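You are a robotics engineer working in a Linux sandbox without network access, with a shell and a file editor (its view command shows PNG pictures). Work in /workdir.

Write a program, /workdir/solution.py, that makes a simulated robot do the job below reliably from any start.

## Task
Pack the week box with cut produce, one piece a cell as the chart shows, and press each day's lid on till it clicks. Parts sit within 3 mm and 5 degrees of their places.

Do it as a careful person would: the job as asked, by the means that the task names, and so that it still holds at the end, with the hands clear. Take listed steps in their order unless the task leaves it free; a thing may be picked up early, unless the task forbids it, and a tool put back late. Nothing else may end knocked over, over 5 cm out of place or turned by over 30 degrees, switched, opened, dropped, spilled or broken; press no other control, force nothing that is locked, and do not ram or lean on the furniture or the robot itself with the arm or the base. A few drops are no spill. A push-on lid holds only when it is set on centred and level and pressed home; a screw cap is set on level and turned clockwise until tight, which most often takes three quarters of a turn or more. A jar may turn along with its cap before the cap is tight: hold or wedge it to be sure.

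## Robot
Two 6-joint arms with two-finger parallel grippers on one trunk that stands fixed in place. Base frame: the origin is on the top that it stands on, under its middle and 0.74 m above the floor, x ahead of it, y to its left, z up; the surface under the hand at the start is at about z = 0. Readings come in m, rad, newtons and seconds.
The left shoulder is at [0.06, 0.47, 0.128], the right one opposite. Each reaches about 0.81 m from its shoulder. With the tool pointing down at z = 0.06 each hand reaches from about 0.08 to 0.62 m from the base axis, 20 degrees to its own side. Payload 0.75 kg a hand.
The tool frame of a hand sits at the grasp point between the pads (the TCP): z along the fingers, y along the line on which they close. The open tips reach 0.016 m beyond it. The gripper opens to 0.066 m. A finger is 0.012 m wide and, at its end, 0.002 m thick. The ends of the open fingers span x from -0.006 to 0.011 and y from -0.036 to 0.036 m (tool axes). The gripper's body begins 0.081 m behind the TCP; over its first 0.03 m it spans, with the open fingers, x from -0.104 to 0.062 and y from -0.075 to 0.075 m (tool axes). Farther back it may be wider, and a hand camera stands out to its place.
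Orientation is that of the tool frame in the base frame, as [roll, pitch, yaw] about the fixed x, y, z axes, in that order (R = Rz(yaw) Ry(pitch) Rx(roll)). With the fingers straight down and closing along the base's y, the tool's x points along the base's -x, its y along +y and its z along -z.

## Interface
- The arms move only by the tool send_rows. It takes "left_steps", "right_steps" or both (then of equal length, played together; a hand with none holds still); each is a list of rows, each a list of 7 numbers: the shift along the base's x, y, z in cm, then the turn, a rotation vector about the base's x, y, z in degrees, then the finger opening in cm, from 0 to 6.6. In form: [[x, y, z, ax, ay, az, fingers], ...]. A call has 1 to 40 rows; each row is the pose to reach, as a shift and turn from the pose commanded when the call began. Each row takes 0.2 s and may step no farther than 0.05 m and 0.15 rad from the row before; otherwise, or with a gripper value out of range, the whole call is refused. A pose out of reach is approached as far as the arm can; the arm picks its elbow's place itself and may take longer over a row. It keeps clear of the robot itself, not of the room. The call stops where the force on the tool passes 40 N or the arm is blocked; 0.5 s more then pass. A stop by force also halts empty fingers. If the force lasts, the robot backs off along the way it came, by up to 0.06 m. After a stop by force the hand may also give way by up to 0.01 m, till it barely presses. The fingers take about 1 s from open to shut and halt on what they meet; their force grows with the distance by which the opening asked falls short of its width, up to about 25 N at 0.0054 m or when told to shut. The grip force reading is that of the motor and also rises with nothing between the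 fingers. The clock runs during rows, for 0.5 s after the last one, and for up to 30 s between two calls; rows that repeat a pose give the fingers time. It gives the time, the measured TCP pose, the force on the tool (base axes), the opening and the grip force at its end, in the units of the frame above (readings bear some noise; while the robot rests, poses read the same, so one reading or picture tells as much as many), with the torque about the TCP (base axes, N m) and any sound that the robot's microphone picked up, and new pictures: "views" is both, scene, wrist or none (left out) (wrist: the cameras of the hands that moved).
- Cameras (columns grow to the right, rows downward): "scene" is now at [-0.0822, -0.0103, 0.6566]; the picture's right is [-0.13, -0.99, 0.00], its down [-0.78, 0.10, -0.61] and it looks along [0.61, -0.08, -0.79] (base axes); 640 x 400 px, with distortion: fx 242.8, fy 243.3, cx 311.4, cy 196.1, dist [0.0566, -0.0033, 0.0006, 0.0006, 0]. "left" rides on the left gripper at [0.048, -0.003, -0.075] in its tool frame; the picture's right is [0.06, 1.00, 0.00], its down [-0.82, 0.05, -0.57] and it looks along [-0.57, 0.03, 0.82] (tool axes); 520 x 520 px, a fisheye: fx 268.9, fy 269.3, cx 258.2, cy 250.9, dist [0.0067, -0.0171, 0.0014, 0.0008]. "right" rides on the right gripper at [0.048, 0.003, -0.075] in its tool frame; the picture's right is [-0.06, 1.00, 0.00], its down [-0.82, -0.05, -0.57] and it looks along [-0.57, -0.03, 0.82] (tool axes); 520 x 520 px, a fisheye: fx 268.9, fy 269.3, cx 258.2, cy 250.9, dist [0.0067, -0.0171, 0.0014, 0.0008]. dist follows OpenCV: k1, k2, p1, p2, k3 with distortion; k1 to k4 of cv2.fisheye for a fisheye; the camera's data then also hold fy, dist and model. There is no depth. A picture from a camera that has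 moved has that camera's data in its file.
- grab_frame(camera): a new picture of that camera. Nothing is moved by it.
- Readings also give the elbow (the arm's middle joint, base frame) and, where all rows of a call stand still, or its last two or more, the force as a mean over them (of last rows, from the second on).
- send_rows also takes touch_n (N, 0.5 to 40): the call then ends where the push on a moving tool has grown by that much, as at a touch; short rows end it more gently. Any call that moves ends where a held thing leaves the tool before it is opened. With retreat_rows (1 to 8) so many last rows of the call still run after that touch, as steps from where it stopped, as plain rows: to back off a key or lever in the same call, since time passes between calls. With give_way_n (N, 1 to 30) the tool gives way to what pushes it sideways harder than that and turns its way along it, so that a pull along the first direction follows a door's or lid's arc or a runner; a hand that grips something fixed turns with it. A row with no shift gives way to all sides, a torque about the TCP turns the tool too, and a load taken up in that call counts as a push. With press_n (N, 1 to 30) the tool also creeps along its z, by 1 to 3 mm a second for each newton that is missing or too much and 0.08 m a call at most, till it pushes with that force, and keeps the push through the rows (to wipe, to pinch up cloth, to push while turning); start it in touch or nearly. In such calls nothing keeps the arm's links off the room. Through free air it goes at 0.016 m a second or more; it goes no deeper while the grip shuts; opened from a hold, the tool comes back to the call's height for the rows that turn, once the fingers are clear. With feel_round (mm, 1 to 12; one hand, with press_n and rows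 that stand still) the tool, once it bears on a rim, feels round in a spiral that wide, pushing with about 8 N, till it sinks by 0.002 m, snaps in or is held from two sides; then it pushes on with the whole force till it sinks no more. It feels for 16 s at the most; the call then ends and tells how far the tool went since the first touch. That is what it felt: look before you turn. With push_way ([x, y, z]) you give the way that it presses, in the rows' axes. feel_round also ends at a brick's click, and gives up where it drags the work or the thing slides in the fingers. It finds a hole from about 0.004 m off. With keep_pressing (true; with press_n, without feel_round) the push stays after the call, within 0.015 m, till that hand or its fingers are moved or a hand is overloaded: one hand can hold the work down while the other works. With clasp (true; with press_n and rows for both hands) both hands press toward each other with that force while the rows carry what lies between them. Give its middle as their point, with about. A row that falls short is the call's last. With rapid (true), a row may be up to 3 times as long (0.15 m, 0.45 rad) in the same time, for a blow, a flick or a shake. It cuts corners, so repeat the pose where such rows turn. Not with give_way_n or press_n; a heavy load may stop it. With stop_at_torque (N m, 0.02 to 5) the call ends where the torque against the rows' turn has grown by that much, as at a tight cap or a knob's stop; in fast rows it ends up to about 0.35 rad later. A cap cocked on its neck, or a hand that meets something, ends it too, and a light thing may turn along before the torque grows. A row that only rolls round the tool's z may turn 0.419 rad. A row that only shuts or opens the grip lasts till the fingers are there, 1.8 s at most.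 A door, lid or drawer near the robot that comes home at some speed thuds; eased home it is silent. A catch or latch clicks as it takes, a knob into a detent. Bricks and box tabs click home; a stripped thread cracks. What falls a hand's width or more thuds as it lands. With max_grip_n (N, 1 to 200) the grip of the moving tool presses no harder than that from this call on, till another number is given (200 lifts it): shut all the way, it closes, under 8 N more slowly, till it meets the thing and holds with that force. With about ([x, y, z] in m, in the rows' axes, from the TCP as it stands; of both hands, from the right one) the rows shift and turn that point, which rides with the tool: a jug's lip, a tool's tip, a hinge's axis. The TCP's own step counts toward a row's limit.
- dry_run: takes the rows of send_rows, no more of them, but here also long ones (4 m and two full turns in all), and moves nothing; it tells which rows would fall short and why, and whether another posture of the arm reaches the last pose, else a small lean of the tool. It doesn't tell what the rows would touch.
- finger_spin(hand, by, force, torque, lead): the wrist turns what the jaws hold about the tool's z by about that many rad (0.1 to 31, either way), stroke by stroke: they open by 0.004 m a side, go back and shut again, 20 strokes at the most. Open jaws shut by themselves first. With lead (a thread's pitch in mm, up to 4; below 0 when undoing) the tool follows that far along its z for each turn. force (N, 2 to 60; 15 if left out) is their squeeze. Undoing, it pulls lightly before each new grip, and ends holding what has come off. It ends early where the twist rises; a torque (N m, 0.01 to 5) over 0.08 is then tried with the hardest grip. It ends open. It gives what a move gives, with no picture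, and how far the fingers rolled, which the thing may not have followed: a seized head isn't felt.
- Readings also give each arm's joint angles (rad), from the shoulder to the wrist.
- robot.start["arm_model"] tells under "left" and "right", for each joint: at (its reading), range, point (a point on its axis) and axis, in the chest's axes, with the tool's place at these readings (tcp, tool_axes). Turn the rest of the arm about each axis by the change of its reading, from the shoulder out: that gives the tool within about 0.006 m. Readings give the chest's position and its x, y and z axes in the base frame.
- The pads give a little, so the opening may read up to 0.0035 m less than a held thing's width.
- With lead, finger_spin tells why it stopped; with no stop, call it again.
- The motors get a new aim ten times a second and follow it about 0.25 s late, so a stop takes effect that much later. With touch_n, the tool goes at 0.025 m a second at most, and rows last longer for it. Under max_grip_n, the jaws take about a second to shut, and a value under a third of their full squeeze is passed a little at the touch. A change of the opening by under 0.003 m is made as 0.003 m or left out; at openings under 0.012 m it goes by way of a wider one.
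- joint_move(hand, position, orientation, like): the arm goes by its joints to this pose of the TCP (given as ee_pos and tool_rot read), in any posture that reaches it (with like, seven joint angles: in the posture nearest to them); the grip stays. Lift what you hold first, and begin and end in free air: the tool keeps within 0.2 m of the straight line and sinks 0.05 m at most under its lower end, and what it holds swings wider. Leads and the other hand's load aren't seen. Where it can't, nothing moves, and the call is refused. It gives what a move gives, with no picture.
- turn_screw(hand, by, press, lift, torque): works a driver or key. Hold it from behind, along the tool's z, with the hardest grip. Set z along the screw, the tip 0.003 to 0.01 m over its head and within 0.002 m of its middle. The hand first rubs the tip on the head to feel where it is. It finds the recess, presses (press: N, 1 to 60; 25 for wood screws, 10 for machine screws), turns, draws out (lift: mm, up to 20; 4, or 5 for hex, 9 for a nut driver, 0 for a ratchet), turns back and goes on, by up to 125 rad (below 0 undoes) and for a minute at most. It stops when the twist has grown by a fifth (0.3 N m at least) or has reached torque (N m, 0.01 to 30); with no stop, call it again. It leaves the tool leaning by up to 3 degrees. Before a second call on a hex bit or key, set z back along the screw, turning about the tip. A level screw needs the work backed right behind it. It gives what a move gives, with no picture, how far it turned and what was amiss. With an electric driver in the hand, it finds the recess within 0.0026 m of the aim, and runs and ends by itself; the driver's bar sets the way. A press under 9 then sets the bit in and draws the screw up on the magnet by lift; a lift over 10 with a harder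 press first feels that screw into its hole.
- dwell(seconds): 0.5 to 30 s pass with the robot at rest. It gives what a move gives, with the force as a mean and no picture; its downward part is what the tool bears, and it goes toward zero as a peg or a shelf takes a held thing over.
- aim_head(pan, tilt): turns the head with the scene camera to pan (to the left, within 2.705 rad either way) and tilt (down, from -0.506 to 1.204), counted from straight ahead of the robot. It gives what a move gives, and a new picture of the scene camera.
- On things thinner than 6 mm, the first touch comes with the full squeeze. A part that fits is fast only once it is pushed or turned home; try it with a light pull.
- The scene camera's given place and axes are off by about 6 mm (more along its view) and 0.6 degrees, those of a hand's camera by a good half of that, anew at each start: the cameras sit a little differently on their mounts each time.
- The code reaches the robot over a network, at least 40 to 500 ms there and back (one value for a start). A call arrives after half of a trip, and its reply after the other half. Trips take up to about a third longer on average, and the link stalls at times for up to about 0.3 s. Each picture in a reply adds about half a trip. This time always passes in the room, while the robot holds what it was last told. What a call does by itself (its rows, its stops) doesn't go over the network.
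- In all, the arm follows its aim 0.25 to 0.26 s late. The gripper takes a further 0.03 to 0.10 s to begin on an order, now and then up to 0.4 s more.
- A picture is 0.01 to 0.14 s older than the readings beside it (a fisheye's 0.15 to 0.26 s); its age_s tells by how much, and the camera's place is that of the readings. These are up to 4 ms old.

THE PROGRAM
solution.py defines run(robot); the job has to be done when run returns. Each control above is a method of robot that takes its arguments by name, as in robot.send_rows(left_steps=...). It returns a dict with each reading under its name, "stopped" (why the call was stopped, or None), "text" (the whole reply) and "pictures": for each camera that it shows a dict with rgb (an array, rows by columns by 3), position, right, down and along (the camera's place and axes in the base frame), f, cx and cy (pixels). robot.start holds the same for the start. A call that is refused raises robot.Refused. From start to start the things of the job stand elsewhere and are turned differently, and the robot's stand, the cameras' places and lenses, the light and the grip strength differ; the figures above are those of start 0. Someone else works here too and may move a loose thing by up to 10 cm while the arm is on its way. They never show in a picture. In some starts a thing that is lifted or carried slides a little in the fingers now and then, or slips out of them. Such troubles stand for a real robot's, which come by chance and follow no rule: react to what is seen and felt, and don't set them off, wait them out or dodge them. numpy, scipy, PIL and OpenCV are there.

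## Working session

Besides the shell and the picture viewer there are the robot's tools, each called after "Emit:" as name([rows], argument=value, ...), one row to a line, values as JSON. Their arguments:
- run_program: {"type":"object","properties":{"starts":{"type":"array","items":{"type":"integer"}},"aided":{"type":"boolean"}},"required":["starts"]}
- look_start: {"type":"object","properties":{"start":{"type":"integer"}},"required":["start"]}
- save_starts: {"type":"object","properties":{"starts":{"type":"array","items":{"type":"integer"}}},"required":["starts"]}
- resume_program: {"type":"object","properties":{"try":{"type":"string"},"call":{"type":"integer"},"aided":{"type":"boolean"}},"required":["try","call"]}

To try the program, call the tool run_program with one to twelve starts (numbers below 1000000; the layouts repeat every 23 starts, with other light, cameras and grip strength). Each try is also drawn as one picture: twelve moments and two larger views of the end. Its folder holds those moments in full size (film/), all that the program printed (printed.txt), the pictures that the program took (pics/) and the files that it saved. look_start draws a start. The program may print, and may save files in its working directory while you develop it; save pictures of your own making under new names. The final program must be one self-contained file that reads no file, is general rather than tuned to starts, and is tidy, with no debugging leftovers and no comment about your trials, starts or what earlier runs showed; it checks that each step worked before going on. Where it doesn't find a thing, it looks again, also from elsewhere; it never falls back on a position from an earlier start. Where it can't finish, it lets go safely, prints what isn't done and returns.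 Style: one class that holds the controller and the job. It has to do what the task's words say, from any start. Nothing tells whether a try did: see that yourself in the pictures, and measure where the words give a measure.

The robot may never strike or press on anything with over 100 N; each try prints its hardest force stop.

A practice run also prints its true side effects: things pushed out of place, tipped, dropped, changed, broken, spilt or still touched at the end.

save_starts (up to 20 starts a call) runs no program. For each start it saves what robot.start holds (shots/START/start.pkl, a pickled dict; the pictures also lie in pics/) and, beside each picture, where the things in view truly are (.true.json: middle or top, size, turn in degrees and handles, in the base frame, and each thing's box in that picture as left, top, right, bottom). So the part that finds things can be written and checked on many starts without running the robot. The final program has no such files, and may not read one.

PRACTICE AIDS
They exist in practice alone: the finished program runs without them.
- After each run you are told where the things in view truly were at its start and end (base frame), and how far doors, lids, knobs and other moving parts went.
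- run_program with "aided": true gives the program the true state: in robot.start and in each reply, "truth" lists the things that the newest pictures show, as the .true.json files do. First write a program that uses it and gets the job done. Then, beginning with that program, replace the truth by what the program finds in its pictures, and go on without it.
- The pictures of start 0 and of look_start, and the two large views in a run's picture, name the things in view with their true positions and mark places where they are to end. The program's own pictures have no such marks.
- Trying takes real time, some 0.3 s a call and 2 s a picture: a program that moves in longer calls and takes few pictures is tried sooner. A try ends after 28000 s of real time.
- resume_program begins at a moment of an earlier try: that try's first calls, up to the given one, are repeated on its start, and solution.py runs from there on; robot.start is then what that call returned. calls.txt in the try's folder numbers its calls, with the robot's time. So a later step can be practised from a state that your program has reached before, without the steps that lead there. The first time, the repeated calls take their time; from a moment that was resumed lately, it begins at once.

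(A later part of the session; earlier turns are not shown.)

```bash
cd /workdir && cat src/c_robot.py src/d_box.py
```

```text
class WeekBoxJob:
    """Controls the robot and does the job."""

    def __init__(self, robot):
        self.robot = robot
        self.reading = robot.start
        self.arms = {hand: self.make_arm(hand) for hand in HANDS}
        # What is being calibrated: per arm six joint offsets and the camera's mount, then the box's x, y, yaw.
        self.state = np.zeros(27)
        self.doubt = np.diag(np.r_[ARM_DOUBT, ARM_DOUBT, BOX_DOUBT] ** 2)
        self.chart = {}         # (day, row): kind of piece
        self.packed = set()     # (day, row)
        self.closed = set()     # days
        self.pieces = []        # the pieces outside the box, as last seen
        self.tray = self.card = None        # the poses of the tray and of the chart
        self.lids = {}          # day: the lid's pose, as last seen
        self.right_edge = -0.57     # how far to the right the table is known to be free of walls
        self.clicked = False    # whether the lid in the fingers has been heard to go home
        self.lost_at = None     # the place near which a missing thing is sought first
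        self.sought_in_vain = 0     # how many missing pieces are left for the end
        self.phantoms = []      # places where a piece seemed to be and wasn't
        self.failed = []        # the hand's poses of grasps that went wrong

    # ------------------------------------------------------------ arms

    def make_arm(self, hand):
        start = self.robot.start
        model = start["arm_model"][hand]
        chest = pose(orthonormal(start["chest axes"]), start["chest position"])
        axes = np.array(model["axis"])[JOINTS] @ chest[:3, :3].T
        arm = SimpleNamespace(
            axes=axes / np.linalg.norm(axes, axis=1, keepdims=True),
            points=apply(chest, np.array(model["point"])[JOINTS]),
            zero=np.array(model["at"])[JOINTS], limits=np.array(model["range"])[JOINTS],
            home=chest @ pose(orthonormal(model["tool_axes"]), model["tcp"]) @ pose(position=FINGERTIP),
            bias=SERVO_BIAS.copy(), slack=SERVO_SLACK.copy(), opening=FULL_OPENING, load=None,
            command=None, white=np.ones(3, np.float32), first=12 * HANDS.index(hand))
        arm.camera = inverse(self.read_pose(hand)) @ make_view(start["pictures"][hand]).frame
        return arm

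    def read_pose(self, hand):
        rotation = Rotation.from_euler("xyz", self.reading[hand + "_tool_rot"]).as_matrix()
        return pose(rotation, self.reading[hand + "_ee_pos"]) @ pose(position=FINGERTIP)

    def read_angles(self, hand):
        rounded = np.array(self.reading[hand + "_joint angles"])[JOINTS]
        angles = backward(self.arms[hand], self.read_pose(hand), rounded)
        return rounded if angles is None or np.abs(angles - rounded).max() > 0.01 else angles

    def offsets(self, hand):
        return self.state[self.arms[hand].first:][:6]

    def where(self, hand):
        """The hand's true pose."""
        return forward(self.arms[hand], self.read_angles(hand) + self.offsets(hand))[0]

    def width(self, hand):
        return self.reading[hand + "_grip_width"]

    @staticmethod
    def command_for(arm, angles):
        """The pose to command for the tool so that the motors rest at these angles."""
        reach = np.linalg.norm(forward(arm, angles)[0][:2, 3] - arm.points[1, :2])
        sag = np.array([0, SHOULDER_SAG * (reach - 0.41), 0, 0, 0, 0])
        return forward(arm, angles + arm.bias + sag)[0] @ pose(position=-FINGERTIP)

    def posture(self, hand, goal, margin=0.018):
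        """The joint angles for this pose, or None where it is out of easy reach."""
        arm = self.arms[hand]
        wrist = apply(goal @ inverse(arm.home), arm.points[4])
        out = wrist - arm.points[1]
        stretch = np.linalg.norm(np.diff(arm.points[[1, 2, 4]], axis=0), axis=1).sum()
        if np.linalg.norm(out) > stretch - margin:
            return None
        knuckles = apply(goal, KNUCKLES)
        if any(point[2] < BASE_HEIGHT and self.bearing(hand, point)[1] < BASE_RADIUS for point in knuckles):
            return None
        if inside(apply(inverse(goal), [*POST, goal[2, 3] + 0.12]), GRIPPER_BODY, POST_ROOM):
            return None
        was = arm.points[4] - arm.points[1]
        swing = wrap(np.arctan2(out[1], out[0]) - np.arctan2(was[1], was[0]))
        seed = arm.zero.copy()
        seed[0] += swing * arm.axes[0, 2]
        seed[5] = wrap(seed[5] + (yaw_of(goal) - yaw_of(arm.home) - swing) * np.sign(arm.axes[5, 2]))
        angles = backward(arm, goal, seed)
        if angles is None or (angles < arm.limits[:, 0] + 0.2).any() or (angles > arm.limits[:, 1] - 0.2).any():
            return None
        swung, leant = (turn(axis * angle) for axis, angle in zip(arm.axes[:2], angles - arm.zero))
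        elbow = arm.points[1] + swung @ leant @ (arm.points[2] - arm.points[1])
        return angles if elbow[1] > ELBOW_EDGE else None

    def call(self, control, **arguments):
        """Uses one of the robot's controls, and listens for a lid's click."""
        try:
            reply = control(**arguments)
        except self.robot.Refused as refusal:
            raise Setback(f"a call was refused: {refusal}") from None
        self.clicked |= any(sound in str(reply.get("heard")) for sound in ("snap", "click"))
        return reply

    def send(self, hand, commands, **options):
        """Plays commanded tool poses, one a row. False if a touch has ended them."""
        arm = self.arms[hand]
        commands = [each for ends in zip([arm.command] + commands, commands) for each in waypoints(*ends, 0.048, 0.14)]
        for first in range(0, len(commands), 40):
            steps = [difference(command, arm.command) for command in commands[first:first + 40]]
            rows = [np.r_[100 * step[3:], np.degrees(step[:3]), 100 * arm.opening].tolist() for step in steps]
            self.reading = self.call(self.robot.send_rows, **{hand + "_steps": rows}, **options)
            stopped = self.reading["stopped"]
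            if not stopped and "out of reach" in self.reading["text"]:
                stopped = f"the {hand} hand fell short"
            if stopped:
                self.anchor(hand)
                if "as much as was asked" in stopped:
                    return False
                raise Setback(stopped.split(";")[0])
            arm.command = commands[first + len(rows) - 1]
        return True

    def move(self, hand, *goals, step=0.03, opening=None, free=True, **options):
        """Goes through these poses in straight lines, taking up each joint's slack on the way.

        Where it ends in free air, the miss improves the next command. False if a touch has ended it."""
        arm, offsets = self.arms[hand], self.offsets(hand)
        if opening is not None:
            arm.opening = min(opening, FULL_OPENING)
        angles, start = self.read_angles(hand), self.where(hand)
        direction, commands = np.zeros(6), []
        for goal in goals:
            way = waypoints(start, goal, step, 0.085)
            for waypoint in way:
                reached = backward(arm, waypoint, angles + offsets)
                if reached is None:
                    raise Setback(f"the {hand} hand can't reach {goal[:3, 3].round(3)}")
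                change = reached - offsets - angles
                direction = np.where(np.abs(change) > rad(0.08) / len(way), np.sign(change), direction)
                angles = reached - offsets
                commands.append(self.command_for(arm, angles + arm.slack * direction))
            start = goal
        commands += [commands[-1], commands[-1], self.command_for(arm, angles)]
        arrived = self.send(hand, commands, **options)
        if free:
            miss = np.clip(angles - self.read_angles(hand), -rad(1), rad(1)) * np.abs(direction)
            arm.bias = np.clip(arm.bias + 0.5 * miss, SERVO_BIAS - rad(2.5), SERVO_BIAS + rad(2.5))
            arm.slack = np.clip(arm.slack + 0.08 * miss * direction, 0.3 * SERVO_SLACK, 2 * SERVO_SLACK)
        return arrived

    def anchor(self, hand):
        """Rows count from the commanded pose, which a stop leaves unknown. This sets it to where the hand rests."""
        arm = self.arms[hand]
        arm.command = self.command_for(arm, self.read_angles(hand))
        with suppress(Setback):
            self.reading = self.call(
                self.robot.joint_move, hand=hand, position=arm.command[:3, 3].tolist(),
                orientation=Rotation.from_matrix(arm.command[:3, :3]).as_euler("xyz").tolist(),
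                like=self.reading[hand + "_joint angles"])

    def lower(self, hand, goal, beyond=0.0):
        """Goes gently down to a pose, aiming so far beyond it, or until something is in the way. Gives the height left.

        The joints' friction can feel like a touch, so it goes on for as long as it gets anywhere."""
        left = np.inf
        for touch in TOUCHES:
            arrived = self.move(hand, shifted(goal, z=-beyond), step=0.006, free=False, touch_n=touch)
            before, left = left, self.where(hand)[2, 3] - goal[2, 3]
            if arrived or left < 0.003 or left > before - 0.002:
                break
        return left

    def settle(self, hand, goal, within=0.0015, tries=5):
        """Corrects the hand's place until it is that near the goal."""
        for _ in range(tries):
            error = difference(goal, self.where(hand))
            if np.linalg.norm(error[3:] * [1, 1, 0.6]) < within and np.linalg.norm(error[:3]) < within / 0.13:
                return
            self.move(hand, goal)
        if np.linalg.norm(difference(goal, self.where(hand))[3:]) > 0.006:
            raise Setback(f"the {hand} hand doesn't get to its place")

    def travel(self, hand, *goals, height=TRAVEL_HEIGHT, **options):
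        """Rises to this height if lower, goes over the goals, and comes down on the last one."""
        arm, start = self.arms[hand], self.where(hand)
        way = [drawn_back(each, height) if each[2, 3] < height - 0.003 else each for each in (start, *goals)]
        angles = self.posture(hand, way[1], margin=0)
        if angles is not None:      # the wrist turns the way that its range allows
            halfway = forward(arm, (angles + self.read_angles(hand) + self.offsets(hand)) / 2)[0]
            if abs(angles[5] - self.read_angles(hand)[5]) > 1.5:
                way.insert(1, pose(halfway[:3, :3], (way[0][:3, 3] + way[1][:3, 3]) / 2))
        self.move(hand, *[each for each in way if each is not start and each is not goals[-1]], goals[-1], **options)

    def park(self, hand):
        goal = hand_pose(PARKING[hand], 0)
        if distance(self.where(hand), goal) > 0.02:
            self.travel(hand, goal, step=0.04, opening=FULL_OPENING)

    def make_way_for(self, hand):
        self.park(HANDS[1 - HANDS.index(hand)])

    def bearing(self, hand, place):
        """The direction and distance of a place from the hand's shoulder."""
        x, y = place[:2] - self.arms[hand].points[0, :2]
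        return np.arctan2(y, x), np.hypot(x, y)

    def nearer_hand(self, place):
        return min(HANDS, key=lambda hand: self.bearing(hand, place)[1])

    def within_reach(self, hand, goal):
        """This pose, brought as far towards easy reach as need be."""
        direction, reach = self.bearing(hand, goal[:3, 3])
        for shift in np.linspace(0, 0.35 - reach, 40):
            nearer = shifted(goal, shift * np.cos(direction), shift * np.sin(direction))
            if self.posture(hand, nearer) is not None:
                break
        return nearer

    def clear_of_robot(self, hand, goal):
        """This pose, brought as far ahead and upright as the post and the arm's own base call for."""
        ahead = [goal] + waypoints(goal, hand_pose(goal[:3, 3] + [0.07, 0, 0], yaw_of(goal) + np.pi), 0.006, 0.1)
        return next((each for each in ahead if self.posture(hand, each) is not None), self.within_reach(hand, goal))

    def set_fingers(self, hand, opening, rows=6, **options):
        arm = self.arms[hand]
        arm.opening = min(opening, FULL_OPENING)
        self.send(hand, [arm.command] * rows, **options)

    def let_go(self, hand, opening):
        self.arms[hand].load = None
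        self.set_fingers(hand, opening, rows=5)

    def rise(self, hand, height=TRAVEL_HEIGHT):
        """Draws the fingers straight up out of what they are in, then back along themselves."""
        start = self.where(hand)
        if start[2, 3] < height - 0.005:
            clear = shifted(start, z=np.clip(CARRY_HEIGHT - start[2, 3], 0, 0.025))
            self.move(hand, clear, self.within_reach(hand, drawn_back(clear, height)), step=0.015)

    def free_hands(self):
        for hand in HANDS:
            if self.arms[hand].opening == 0:
                self.let_go(hand, self.width(hand) + 0.008)
            self.rise(hand)

    # ------------------------------------------------------------ calibration

    @property
    def box(self):
        return flat(*self.state[24:])

    def hand_view(self, hand):
        """A new picture of the hand's camera at its calibrated pose, with fingers and load masked."""
        arm = self.arms[hand]
        mount = arm.camera @ twist(self.state[arm.first + 6:])
        view = make_view(self.call(self.robot.grab_frame, camera=hand)["pictures"][hand], self.where(hand) @ mount)
        view.hand, view.mount, view.white = hand, mount, arm.white
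        depths = np.linspace(0, 0.075, 12)
        for side in (-1, 1):
            far, near = finger_lines(self.width(hand), side, depths)
            for k in range(len(depths) - 1):
                hide(view, apply(inverse(mount), np.vstack([far[k:k + 2], near[k:k + 2]])))
        view.open_mask = view.mask.copy()
        if arm.load is not None:
            hide(view, apply(inverse(mount), arm.load))
        return view

    def fit_box(self, view, spans, guess=None, moved=False):
        """Refines the calibration and the box's place from a view. Gives the fit without keeping it."""
        arm, angles = self.arms[view.hand], self.read_angles(view.hand)
        own = np.r_[arm.first:arm.first + 12, 24:27]
        state, doubt = self.state.copy(), self.doubt.copy()
        doubt[own, own] += np.r_[ARM_DRIFT, BOX_DRIFT] ** 2
        if moved:
            state[24:] = guess[12:15]
            doubt[24:, :] = doubt[:, 24:] = 0
            doubt[24:, 24:] = np.diag(BOX_DOUBT ** 2)
        mean = np.r_[state[own], np.zeros(6)]
        covariance = block_diag(doubt[np.ix_(own, own)], np.diag(PICTURE_DOUBT ** 2))

        def camera(values):
            return forward(arm, angles + values[:6])[0] @ twist(values[15:]) @ arm.camera @ twist(values[6:12])

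        parts = [(view.log.min(2), view.mask, box_edges(self.closed))]
        if self.closed:
            lids = [lid_edges(day_y(day), BOX_TOP - LID_PLUG) for day in self.closed]
            parts.append((view.chroma, view.mask, np.concatenate(lids)))
        values, posterior, support = align(
            view, parts, lambda at: [inverse(camera(at)) @ flat(*at[12:15])] * len(parts),
            mean, covariance, spans, guess)
        state, doubt = updated(state, doubt, own, values[:15], posterior[:15, :15])
        on_edge, visible = np.sum(support, axis=0)
        return SimpleNamespace(
            values=values, frame=camera(values), parts=parts, visible=visible, share=on_edge / max(visible, 1),
            surprise=(values - mean) @ np.linalg.solve(covariance, values - mean), state=state, doubt=doubt)

    def keep_fit(self, view, fit):
        self.state, self.doubt, view.frame = fit.state, fit.doubt, fit.frame

    def fit_fingers(self, hand, views):
        """Finds where the camera sits on the hand from the open fingers' outline in these views."""
        arm, view = self.arms[hand], views[0]
        image = np.mean([each.log.max(2) for each in views], axis=0)
        model = finger_edges(self.width(hand))
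        own = np.arange(arm.first + 6, arm.first + 12)
        mean, covariance = self.state[own], self.doubt[np.ix_(own, own)]
        hand_frame = inverse(arm.camera @ twist(mean))
        shifts = np.mgrid[-8:8.1:0.8, -8:8.1:0.8, -14:14.1:2].reshape(3, -1, 1).transpose(1, 2, 0) / 1000
        light, dark = (sample(image, lens(view, apply(hand_frame, model[:, 0] + side * model[:, 2]) - shifts))
                       for side in (-0.0007, 0.0007))
        guess = mean + np.r_[0, 0, 0, shifts[np.argmax(np.minimum(light - dark, 0.4).sum(1)), 0]]
        values, posterior, _ = align(
            view, [(image, view.lens_mask, model)], lambda at: [inverse(arm.camera @ twist(at))],
            mean, covariance, (3, 2, 2, 1.5), guess)
        self.state, self.doubt = updated(self.state, self.doubt, own, values, posterior)

    def check_box(self, hand, follow=True):
        """Takes a picture and calibrates by it, following the box if it has moved.

        Gives the view; its shows_box tells whether the box was made out in it."""
        def good(fit):
            return fit.share > 0.5 and fit.surprise < 50 and fit.visible > (150 if follow else 100)

        def fit_afresh(values, box):
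            guess = np.r_[values[:12], box[:2, 3], yaw_of(box), values[15:]]
            return self.fit_box(view, (10, 7, 5, 3, 2, 1.5), guess, moved=True)

        view = self.hand_view(hand)
        fit = first = self.fit_box(view, (6, 4, 3, 2, 1.5))
        if follow and fit.visible > 150:
            if not good(fit):
                _, seen = scan_for_box(view, self.box, (0.12, 0.12), rad(np.arange(-30, 31, 3)), self.closed)
                fit = fit_afresh(np.r_[self.state[self.arms[hand].first:][:12], np.zeros(9)], seen)
            for _ in range(3):      # the cells repeat, so a fit may be a whole cell off
                boxes = [flat(*fit.values[12:15]) @ flat(rows * ROW_PITCH, days * DAY_PITCH, 0)
                         for rows, days in ((0, 0), (1, 0), (-1, 0), (0, 1), (0, -1))]
                scores = [sum(agreement(view, part, inverse(fit.frame) @ box) for part in fit.parts) for box in boxes]
                if max(scores) < scores[0] + 25:
                    break
                fit = fit_afresh(fit.values, boxes[np.argmax(scores)])
        if fit is not first:
            unmoved = self.fit_box(view, (4, 3, 2, 1.5), fit.values)
            if good(unmoved) and unmoved.share > 0.9 * fit.share:
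                fit = unmoved
        view.shows_box = good(fit)
        if view.shows_box:
            self.keep_fit(view, fit)
        return view

    def calibrate(self, hand):
        """Shows the empty box to the hand's camera from several sides. Its white gives the camera's colour cast."""
        self.make_way_for(hand)
        views = []
        for x, y, z, heading, tilt in CALIBRATION_POSES[hand]:
            self.move(hand, self.within_reach(hand, self.box @ hand_pose((x, y, z), rad(heading), rad(tilt))))
            views.append(self.check_box(hand))
        if sum(view.shows_box for view in views) < 3:
            raise Setback(f"the {hand} hand's camera doesn't make out the box")
        self.fit_fingers(hand, views)
        cells = apply(self.box, plane_points((-0.08, 0.08, -0.15, 0.15), 0.01, BOX_TOP).reshape(-1, 3))
        greys = [sample(view.rgb, project(view, cells))[in_view(view, cells)] for view in views]
        greys = np.float32(np.vstack(greys)) + 1
        self.arms[hand].white = np.median(greys / greys[:, 1:2], axis=0)
```

```bash
cd /workdir && cat src/e_look.py src/f_plan.py
```

```text
    # ------------------------------------------------------------ looking

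    def head_views(self):
        """Pictures of the head's camera, from one direction after another."""
        yield make_view(self.call(self.robot.grab_frame, camera="scene")["pictures"]["scene"])
        for pan, tilt in ((-0.2, 0.75), (-0.6, 0.9), (0.3, 0.9)):
            self.reading = self.call(self.robot.aim_head, pan=pan, tilt=tilt)
            yield make_view(self.reading["pictures"]["scene"])

    def find_things(self):
        """Finds the box, the tray, the chart and the lids roughly. Gives the view that shows the chart."""
        for hand in HANDS:
            self.park(hand)
        found = {}
        for view in self.head_views():
            for day in set(range(len(DAYS))) - self.lids.keys():
                score, lid = scan_for_lid(view, day, flat(0.4, -0.25, 0), (0.3, 0.4), rad(np.arange(0, 180, 6)))
                if score > 0.15:
                    self.note_lid(day, lid)
            if "box" not in found:
                score, box = scan_for_box(view, flat(0.33, -0.05, 0), (0.2, 0.35), rad(np.arange(-30, 31, 3)))
                if score > 0.45:
                    self.state[24:], found["box"] = (*box[:2, 3], yaw_of(box)), view
            if "tray" not in found:
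                score, self.tray = scan_for_tray(view, flat(0.33, 0.05, 0), (0.2, 0.35), self.box)
                if score > 0.55 and "box" in found:
                    found["tray"] = view
            if "chart" not in found:
                score, self.card = scan_for_chart(view, flat(0.56, -0.1, 0), (0.15, 0.25), rad(np.arange(-20, 21, 5)))
                if score > 0.5:
                    found["chart"] = view
            if len(found) == 3:
                return found["chart"]
        raise GiveUp("not found: " + ", ".join({"box", "tray", "chart"} - found.keys()))

    def chart_views(self):
        """Pictures of the chart: the right hand's from several places, then the head's."""
        for back, aside in ((0.25, -0.02), (0.24, 0.07), (0.22, -0.1), (0.18, 0.1), (0.18, -0.03)):
            goal = self.card_foot @ hand_pose((-back, aside, 0.2), 0, rad(10))
            self.travel("right", self.within_reach("right", goal))
            yield self.check_box("right")
        self.park("right")
        yield from self.head_views()

    def read_chart(self, head_view):
        """Reads the chart in one picture after another, until no cell is in doubt."""
        evidence = read_icons(head_view, self.card)
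        for count, view in enumerate(self.chart_views()):
            score, card = scan_for_chart(view, self.card_foot, (0.04, 0.04), rad(np.arange(-10, 11, 2.5)))
            if score > 0.5:
                self.card = card
                evidence += read_icons(view, card)
            ranked = np.sort(evidence, axis=2)
            if (ranked[..., -1] - ranked[..., -2]).min() > (0.35 if count < 4 else 0.15):
                self.chart = {cell: KINDS[evidence[cell].argmax()] for cell in np.ndindex(evidence.shape[:2])}
                return
        raise GiveUp("the chart can't be read")

    @property
    def card_foot(self):
        return flat(*self.card[:2, 3], np.arctan2(-self.card[0, 1], self.card[1, 1]))

    def check_tray(self, view, reach=0.12):
        """Follows the tray's rim in this view. If it has moved far, its pieces have to be found anew."""
        tray, share = fit_tray(view, self.tray)
        if share < 0.75 and reach:
            tray, share = fit_tray(view, scan_for_tray(view, self.tray, (reach, reach), self.box)[1])
        if share > 0.75:
            if distance(tray, self.tray) > 0.03:
                self.pieces = []
            self.tray = tray

    def floor_at(self, places):
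        """The height at which a piece would rest at these places."""
        on_tray, on_box = (inside(apply(inverse(frame), places), outline)
                           for frame, outline in ((self.tray, TRAY_OUTLINE), (self.box, BOX_OUTLINE)))
        return np.where(on_box, BOX_TOP - 0.02, np.where(on_tray, TRAY_FLOOR, 0.0))

    def places_near(self, centre, reach):
        """A grid of places round this one where a piece could lie."""
        places = plane_points((-reach, reach, -reach, reach), 0.04).reshape(-1, 3)
        places = places[np.linalg.norm(places, axis=1) < reach + 0.01] + centre * [1, 1, 0]
        places[:, 2] = self.floor_at(places)
        return places[~inside(apply(inverse(self.card_foot), places), (-0.02, 1, -0.22, 0.22))]

    def wanted(self, kind):
        """How many pieces of this kind are still to be packed."""
        return sum(own == kind for cell, own in self.chart.items() if cell not in self.packed)

    def missing(self):
        """The kind of each piece that is wanted and not known."""
        known = [piece.kind for piece in self.pieces]
        return [kind for kind in KINDS for _ in range(self.wanted(kind) - known.count(kind))]

    def remember(self, found):
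        """Adds these pieces to those known, keeping the clearest of each kind, as many as are wanted."""
        ranked = distinct(self.pieces + found)
        self.pieces = [piece for kind in KINDS
                       for piece in [each for each in ranked if each.kind == kind][:self.wanted(kind)]]

    def note_piece(self, piece):
        """Puts a piece in the place of those that were thought to lie there."""
        self.pieces = [other for other in self.pieces if overlap(other, piece) < 400] + [piece]

    def forget(self, piece):
        self.pieces = [other for other in self.pieces if other is not piece]
        self.lost_at = piece.frame[:3, 3]

    def dismiss(self, piece):
        """Forgets a piece that seems to have been a mistake."""
        self.forget(piece)
        self.phantoms.append(piece.frame[:3, 3])

    def overlook(self, hand, centre, heading, height):
        """Brings a hand to where its camera shows the surroundings of a place."""
        self.make_way_for(hand)
        place = centre[0], max(centre[1], self.right_edge + 0.1), height
        self.travel(hand, self.within_reach(hand, hand_pose(place, heading)), opening=FULL_OPENING)

    def survey_tray(self):
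        for heading in rad([-90, 0]):
            self.overlook("left", self.tray[:3, 3], heading, 0.24)
            view = self.check_box("left")
            self.check_tray(view)
            places = apply(self.tray, plane_points((-0.14, 0.14, -0.08, 0.08), 0.04, TRAY_FLOOR).reshape(-1, 3))
            found = find_pieces(view, places, [shape for shape in SHAPES if shape.usual])
            self.remember([piece for piece in found if piece.score > 0.45
                           and inside(apply(inverse(self.tray), piece.frame[:3, 3]), TRAY_FLAT, -0.012)])
        self.lost_at = self.tray[:3, 3]

    def search_round(self, bounds):
        """Places to look from: where a thing was lost, then ever farther off within these bounds of the box's frame."""
        grid = apply(self.box, plane_points(bounds, 0.15).reshape(-1, 3))
        return [self.lost_at] + sorted(grid, key=lambda place: np.linalg.norm(place - self.lost_at))

    def search_pieces(self, thorough):
        """Looks for the missing pieces near where one was lost; if thorough, everywhere until some are found."""
        for turned in rad([0, 50, -50] if thorough else [0]):
            for centre in self.search_round((-0.15, 0.15, -0.15, 0.45))[:None if thorough else 4]:
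                hand = self.nearer_hand(centre)
                self.overlook(hand, centre, self.bearing(hand, centre)[0] + turned, 0.16)
                view = self.check_box(hand)
                self.check_tray(view)
                for cell, kind in self.chart.items():
                    if cell not in self.packed and kind in self.missing() and self.shows_packed(view, cell):
                        self.packed.add(cell)
                for piece in find_pieces(view, self.places_near(centre, 0.12), self.likely_shapes()):
                    if self.missing() and self.is_new(view, piece):
                        self.examine(self.nearer_hand(piece.frame[:3, 3]), piece)
                if not self.missing():
                    return
            if self.pieces:
                return
            self.phantoms = []
        raise GiveUp("not found: " + ", ".join(self.missing()))

    def likely_shapes(self):
        return [shape for shape in SHAPES if shape.usual or shape.kind in self.missing()]

    def is_new(self, view, piece):
        """Whether a match is clear enough, and not that of a known piece. Glare can disguise a piece's kind."""
        is_missing = piece.kind in self.missing()
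        if any(overlap(other, piece) > 400 and (other.kind == piece.kind or other.is_examined or not is_missing)
               for other in self.pieces):
            return False
        sight = apply(inverse(self.box), np.linspace(piece.frame[:3, 3] + [0, 0, 0.018], view.frame[:3, 3], 60))
        in_box = inside(sight, BOX_OUTLINE) & (sight[:, 2] < BOX_TOP + 0.02)
        behind_box = in_box.any() and not inside(sight[0], BOX_CELLS)
        return piece.score > max(self.least_score(piece), 0.72 * behind_box, 0.5 * (not is_missing))

    def least_score(self, piece):
        """How clear a match has to be at its place. Packed pieces, lids and other things can pass for loose pieces."""
        place = piece.frame[:3, 3]
        if any(distance(self.cell_frame(cell), piece.frame) < 0.04
               for cell in self.packed if self.chart[cell] == piece.kind):
            return np.inf
        if any(inside(apply(inverse(lid), place), LID_OUTLINE, 0.012) for lid in self.lids.values()):
            least = 0.72
        elif apply(inverse(self.tray), place)[1] > TRAY_OUTLINE[3]:
            least = 0.62
        else:
            least = 0.4 if self.floor_at(place) == TRAY_FLOOR else 0.48
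        return least + 0.08 * sum(np.linalg.norm(place[:2] - other[:2]) < 0.02 for other in self.phantoms)

    def examine(self, hand, piece):
        """Looks at a doubtful piece from three sides and notes what lies there. Gives that, or None."""
        place, views = piece.frame[:3, 3], []
        for heading in self.bearing(hand, place)[0] + rad([-70, 0, 70]):
            self.overlook(hand, place - [0.02 * np.cos(heading), 0.02 * np.sin(heading), 0], heading, place[2] + 0.1)
            views.append(self.check_box(hand))
        self.forget(piece)
        floor, missing = self.floor_at(place), self.missing()
        lifts = (-0.014, -0.007, 0, 0.007, 0.014, 0.021)[0 if floor > TRAY_FLOOR else 2:]       # it may rest on a rim
        matches = [best_piece(views, [shape], np.r_[place[:2], floor + lift], 0.02)
                   for shape in self.likely_shapes() for lift in lifts]
        seen = max(matches, key=lambda each: (
            each.score * (1 if each.kind in missing else 0.8) * (1 if each.frame[2, 3] == floor else 0.93)))
        if seen.score < self.least_score(seen) - 0.04 or not self.wanted(seen.kind):
            return self.dismiss(piece)
        self.note_piece(seen)
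        return seen

    def shows_packed(self, view, cell):
        """Whether this view shows the right kind of piece on the floor of a cell."""
        floor = apply(self.cell_frame(cell), [0, 0, CELL_FLOOR])
        return (view.shows_box and distance(view.frame, pose(position=floor)) < 0.1 and in_view(view, floor)[0]
                and best_piece([view], shapes_of(self.chart[cell]), floor, 0.012).score > 0.4)

    def look_at_piece(self, grasp):
        """Brings the hand above a grasp and looks at its piece. Gives it as it lies now, or None."""
        hand, piece, place = grasp.hand, grasp.piece, grasp.piece.frame[:3, 3]
        self.make_way_for(hand)
        self.travel(hand, drawn_back(grasp.goal, place[2] + LOOK_HEIGHT), opening=FULL_OPENING)
        view = self.check_box(hand)
        self.check_tray(view, reach=0)
        if piece.is_examined:
            seen = refine_piece([view], piece)
            seen.is_examined, is_clear = True, seen.score > 0.45
        else:
            shapes = [shape for shape in SHAPES if shape.usual or shape.kind == piece.kind]
            seen = best_piece([view], shapes, place, 0.014)
            is_clear = seen.shape is piece.shape and seen.score > 0.5
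        if not is_clear:
            return self.examine(hand, piece)
        self.forget(piece)
        self.note_piece(seen)
        return seen

    # ------------------------------------------------------------ planning

    def terrain(self, without=None):
        """Two height maps: of the things that may not be touched, and of the tray and the other pieces."""
        firm, loose = np.zeros((2, *plane_points(TABLE, TERRAIN_STEP).shape[:2]), np.float32)

        def raise_to(heights, points, z):
            cells = np.int32((points[:, 1::-1] - TABLE[2::-2]) / TERRAIN_STEP + 0.5)
            cv2.fillConvexPoly(heights, cv2.convexHull(cells), float(z))

        def corners(frame, bounds, margin=0.0):
            return apply(frame, [(x, y, 0) for x in (bounds[0] - margin, bounds[1] + margin)
                                 for y in (bounds[2] - margin, bounds[3] + margin)])

        for share in np.linspace(1, 0, 5):
            raise_to(loose, corners(self.tray, TRAY_FLAT, 0.02 * share), TRAY_FLOOR + (TRAY_RIM - TRAY_FLOOR) * share)
        for piece in self.pieces:
            if piece is not without:
                points, height = apply(piece.frame, piece.shape.points), piece.shape.size[2]
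                for level in height * np.array([0, 0.4, 0.7]):
                    raise_to(loose, points[piece.shape.points[:, 2] >= level], piece.frame[2, 3] + level + 0.3 * height)
        for lid in self.lids.values():
            if lid is not without:
                raise_to(firm, corners(lid, LID_OUTLINE), lid[2, 3] + LID_PLATE)
        raise_to(firm, corners(self.box, BOX_OUTLINE, 0.003), BOX_TOP + 0.004)
        for cell in self.packed:        # the fingers may reach a little way into a cell that a piece has fallen into
            if any(piece is without and distance(piece.frame, self.cell_frame(cell)) < CELL_HALF for piece in self.pieces):
                raise_to(firm, corners(self.cell_frame(cell), (0, 0, 0, 0), CELL_HALF - 0.002), BOX_TOP - 0.016)
        for up in np.arange(0, 0.3, 0.02):
            points = corners(self.card, (up, 0.3, -0.21, 0.21), 0.008)
            raise_to(firm, points, apply(self.card, [up + 0.02, 0, 0])[2])
        return firm, loose

    def crowding(self, terrain, goal, opening):
        """The cost of how far the gripper, at this pose, would reach into things or beyond the known room."""
        points = apply(goal, gripper_points(opening))
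        cells = np.clip(np.int32((points[:, :2] - TABLE[::2]) / TERRAIN_STEP + 0.5), 0, np.array(terrain[0].shape) - 1)
        firm, loose = (np.maximum(heights[tuple(cells.T)] - np.maximum(points[:, 2], 0.006), 0) for heights in terrain)
        beyond = np.clip(self.right_edge - points[:, 1].min(), 0, 0.05)
        return 3000 * firm.max() + 100 * loose.max() + 20 * loose.sum() + 200 * beyond

    def strain(self, hand, goal, heading, tilt, above):
        """The cost of working at a pose and at the one above it; infinite out of reach."""
        roll = abs(wrap(heading - self.bearing(hand, goal[:3, 3])[0]))
        if roll > rad(140) or any(self.posture(hand, each) is None for each in (above, shifted(goal, z=0.025))):
            return np.inf
        return 0.3 * roll ** 2 + (4 if tilt > 0 else 6) * abs(tilt)

    def grasps(self, hand, piece):
        """The ways in which a hand can take a piece, the best first: squarely and low, else askew or higher up."""
        shape, terrain = piece.shape, self.terrain(piece)
        for angle, lifts, play in ((20 if shape.is_round else 90, [0], shape.play), (15, [0, 0.009, 0.018], 0.009)):
            heights = [shape.grip_height + lift for lift in lifts if shape.grip_height + lift < shape.size[2] - 0.006]
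            ways = product(rad(range(0, 360, angle)), TILTS, heights)
            found = [self.grasp(hand, piece, terrain, play, *way) for way in ways]
            found = sorted((grasp for grasp in found if grasp.cost < np.inf), key=lambda grasp: grasp.cost)
            if not found or found[0].cost < AWKWARD:
                break
        return found

    def grasp(self, hand, piece, terrain, play, turned, tilt, height):
        """The grasp of a piece at this turn against it, tilt and height, with so much play between the open fingers."""
        shape, heading = piece.shape, yaw_of(piece.frame) + turned
        goal = hand_pose(piece.frame[:3, 3] + [0, 0, height], heading, tilt)
        askew = 0 if shape.is_round else wrap(turned, np.pi / 2)
        crosswise = not shape.is_round and abs(np.sin(turned - askew)) > 0.5
        width = np.ptp(apply(flat(0, 0, -turned), shape.points)[:, 1])
        opening = min(width + play, FULL_OPENING)
        failed = [other for other in self.failed if distance(other, goal) < 0.02]
        repeats = sum(abs(wrap(yaw_of(goal) - yaw_of(other), np.pi)) < 0.3 for other in failed)
        cost = 8 * crosswise + 15 * abs(askew) + 600 * (height - shape.grip_height) + 3 * repeats
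        cost += self.strain(hand, goal, heading, tilt, drawn_back(goal, max(TRAVEL_HEIGHT, goal[2, 3] + 0.05)))
        is_square = not crosswise and abs(askew) < 0.1 and height == shape.grip_height
        is_plain = shape.usual and is_square and len(failed) < 2
        return SimpleNamespace(
            hand=hand, piece=piece, goal=goal, tilt=tilt, opening=opening, width=shape.held_width if is_plain else None,
            points=apply(flat(0, 0, askew - turned), shape.points if crosswise else shape.held),
            cost=cost + self.crowding(terrain, goal, opening) if cost < np.inf else cost)

    def cell_frame(self, cell):
        day, row = cell
        return self.box @ flat((row - 1) * ROW_PITCH, day_y(day), 0)

    def way_into(self, cell, hand, tilt, points):
        """The cost of the best way to put a piece into a cell, and the hand's last pose in the cell's frame."""
        ways = []
        for heading in rad(np.arange(-180, 180, 45)):
            outline = apply(flat(0, 0, heading), points)[:, :2]
            shift = -0.35 * (outline.min(0) + outline.max(0))
            room = CELL_HALF - np.abs(outline + shift).max()
            depth = depth_in_cell(heading, np.ptp(points[:, 1]), np.abs(shift).max())
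            inner = hand_pose((*shift, BOX_TOP - depth), heading, tilt)
            goal = self.cell_frame(cell) @ inner
            cost = self.strain(hand, goal, heading + self.state[26], tilt, at_height(goal, TRAVEL_HEIGHT))
            ways.append((cost + 1000 * max(0.006 - room, 0) + 100 * max(0.012 - depth, 0), inner))
        return min(ways, key=lambda way: way[0])

    def hand_overs(self, cell, hand, piece):
        """The free spots of the tray from which this hand can pack a piece: cost, place and heading."""
        terrain, found = self.terrain(piece), []
        spots = apply(self.tray, plane_points((-0.12, 0.12, -0.075, 0.075), 0.015, TRAY_FLOOR).reshape(-1, 3))
        taken = [other.frame[:3, 3] for other in self.pieces if other is not piece]
        spots = [spot for spot in sorted(spots, key=lambda each: self.bearing(hand, each)[1])
                 if all(np.linalg.norm(spot - place) > 0.054 for place in taken)]
        onward = [self.way_into(cell, hand, tilt, piece.shape.held)[0] for tilt in TILTS]
        for spot in spots[:10]:
            for heading in self.bearing(hand, spot)[0] + rad([-15, 0, 15]):
                for tilt, then in zip(TILTS, onward):
                    goal = hand_pose(spot + [0, 0, piece.shape.grip_height], heading, tilt)
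                    nearby = shifted(goal, 0.008 * np.cos(heading), 0.008 * np.sin(heading))
                    cost = then + self.strain(hand, nearby, heading, tilt, drawn_back(nearby, TRAVEL_HEIGHT))
                    if cost < np.inf:
                        found.append((cost + self.crowding(terrain, goal, piece.shape.size[1] + 0.02), spot, heading))
                        break
        return sorted(found, key=lambda each: each[0])

    def plan(self, cell, piece, hands=HANDS):
        """The best grasp to bring a piece into a cell, or else to a spot for the other hand. None if there is none."""
        plans = []
        for hand in hands:
            grasps = self.grasps(hand, piece)
            for grasp in grasps:
                if not plans or grasp.cost < min(plan.cost for plan in plans):
                    cost, inner = self.way_into(cell, hand, grasp.tilt, grasp.points)
                    plans.append(SimpleNamespace(cost=grasp.cost + cost, grasp=grasp, inner=inner, spot=None))
            if grasps and min(plan.cost for plan in plans) > RELAY_COST:
                terrain = self.terrain(piece)
                for cost, spot, heading in self.hand_overs(cell, HANDS[1 - HANDS.index(hand)], piece)[:4]:
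                    heading = self.bearing(hand, spot)[0] + wrap(heading - self.bearing(hand, spot)[0], np.pi)
                    for grasp in grasps[:4]:
                        goal = hand_pose(spot + [0, 0, piece.shape.grip_height], heading, grasp.tilt)
                        down = self.strain(hand, goal, heading, grasp.tilt, at_height(goal, TRAVEL_HEIGHT))
                        plans.append(SimpleNamespace(
                            cost=RELAY_COST + grasp.cost + down + self.crowding(terrain, goal, grasp.opening) + cost,
                            grasp=grasp, spot=goal))
        return min((plan for plan in plans if plan.cost < HOPELESS), key=lambda plan: plan.cost, default=None)
```

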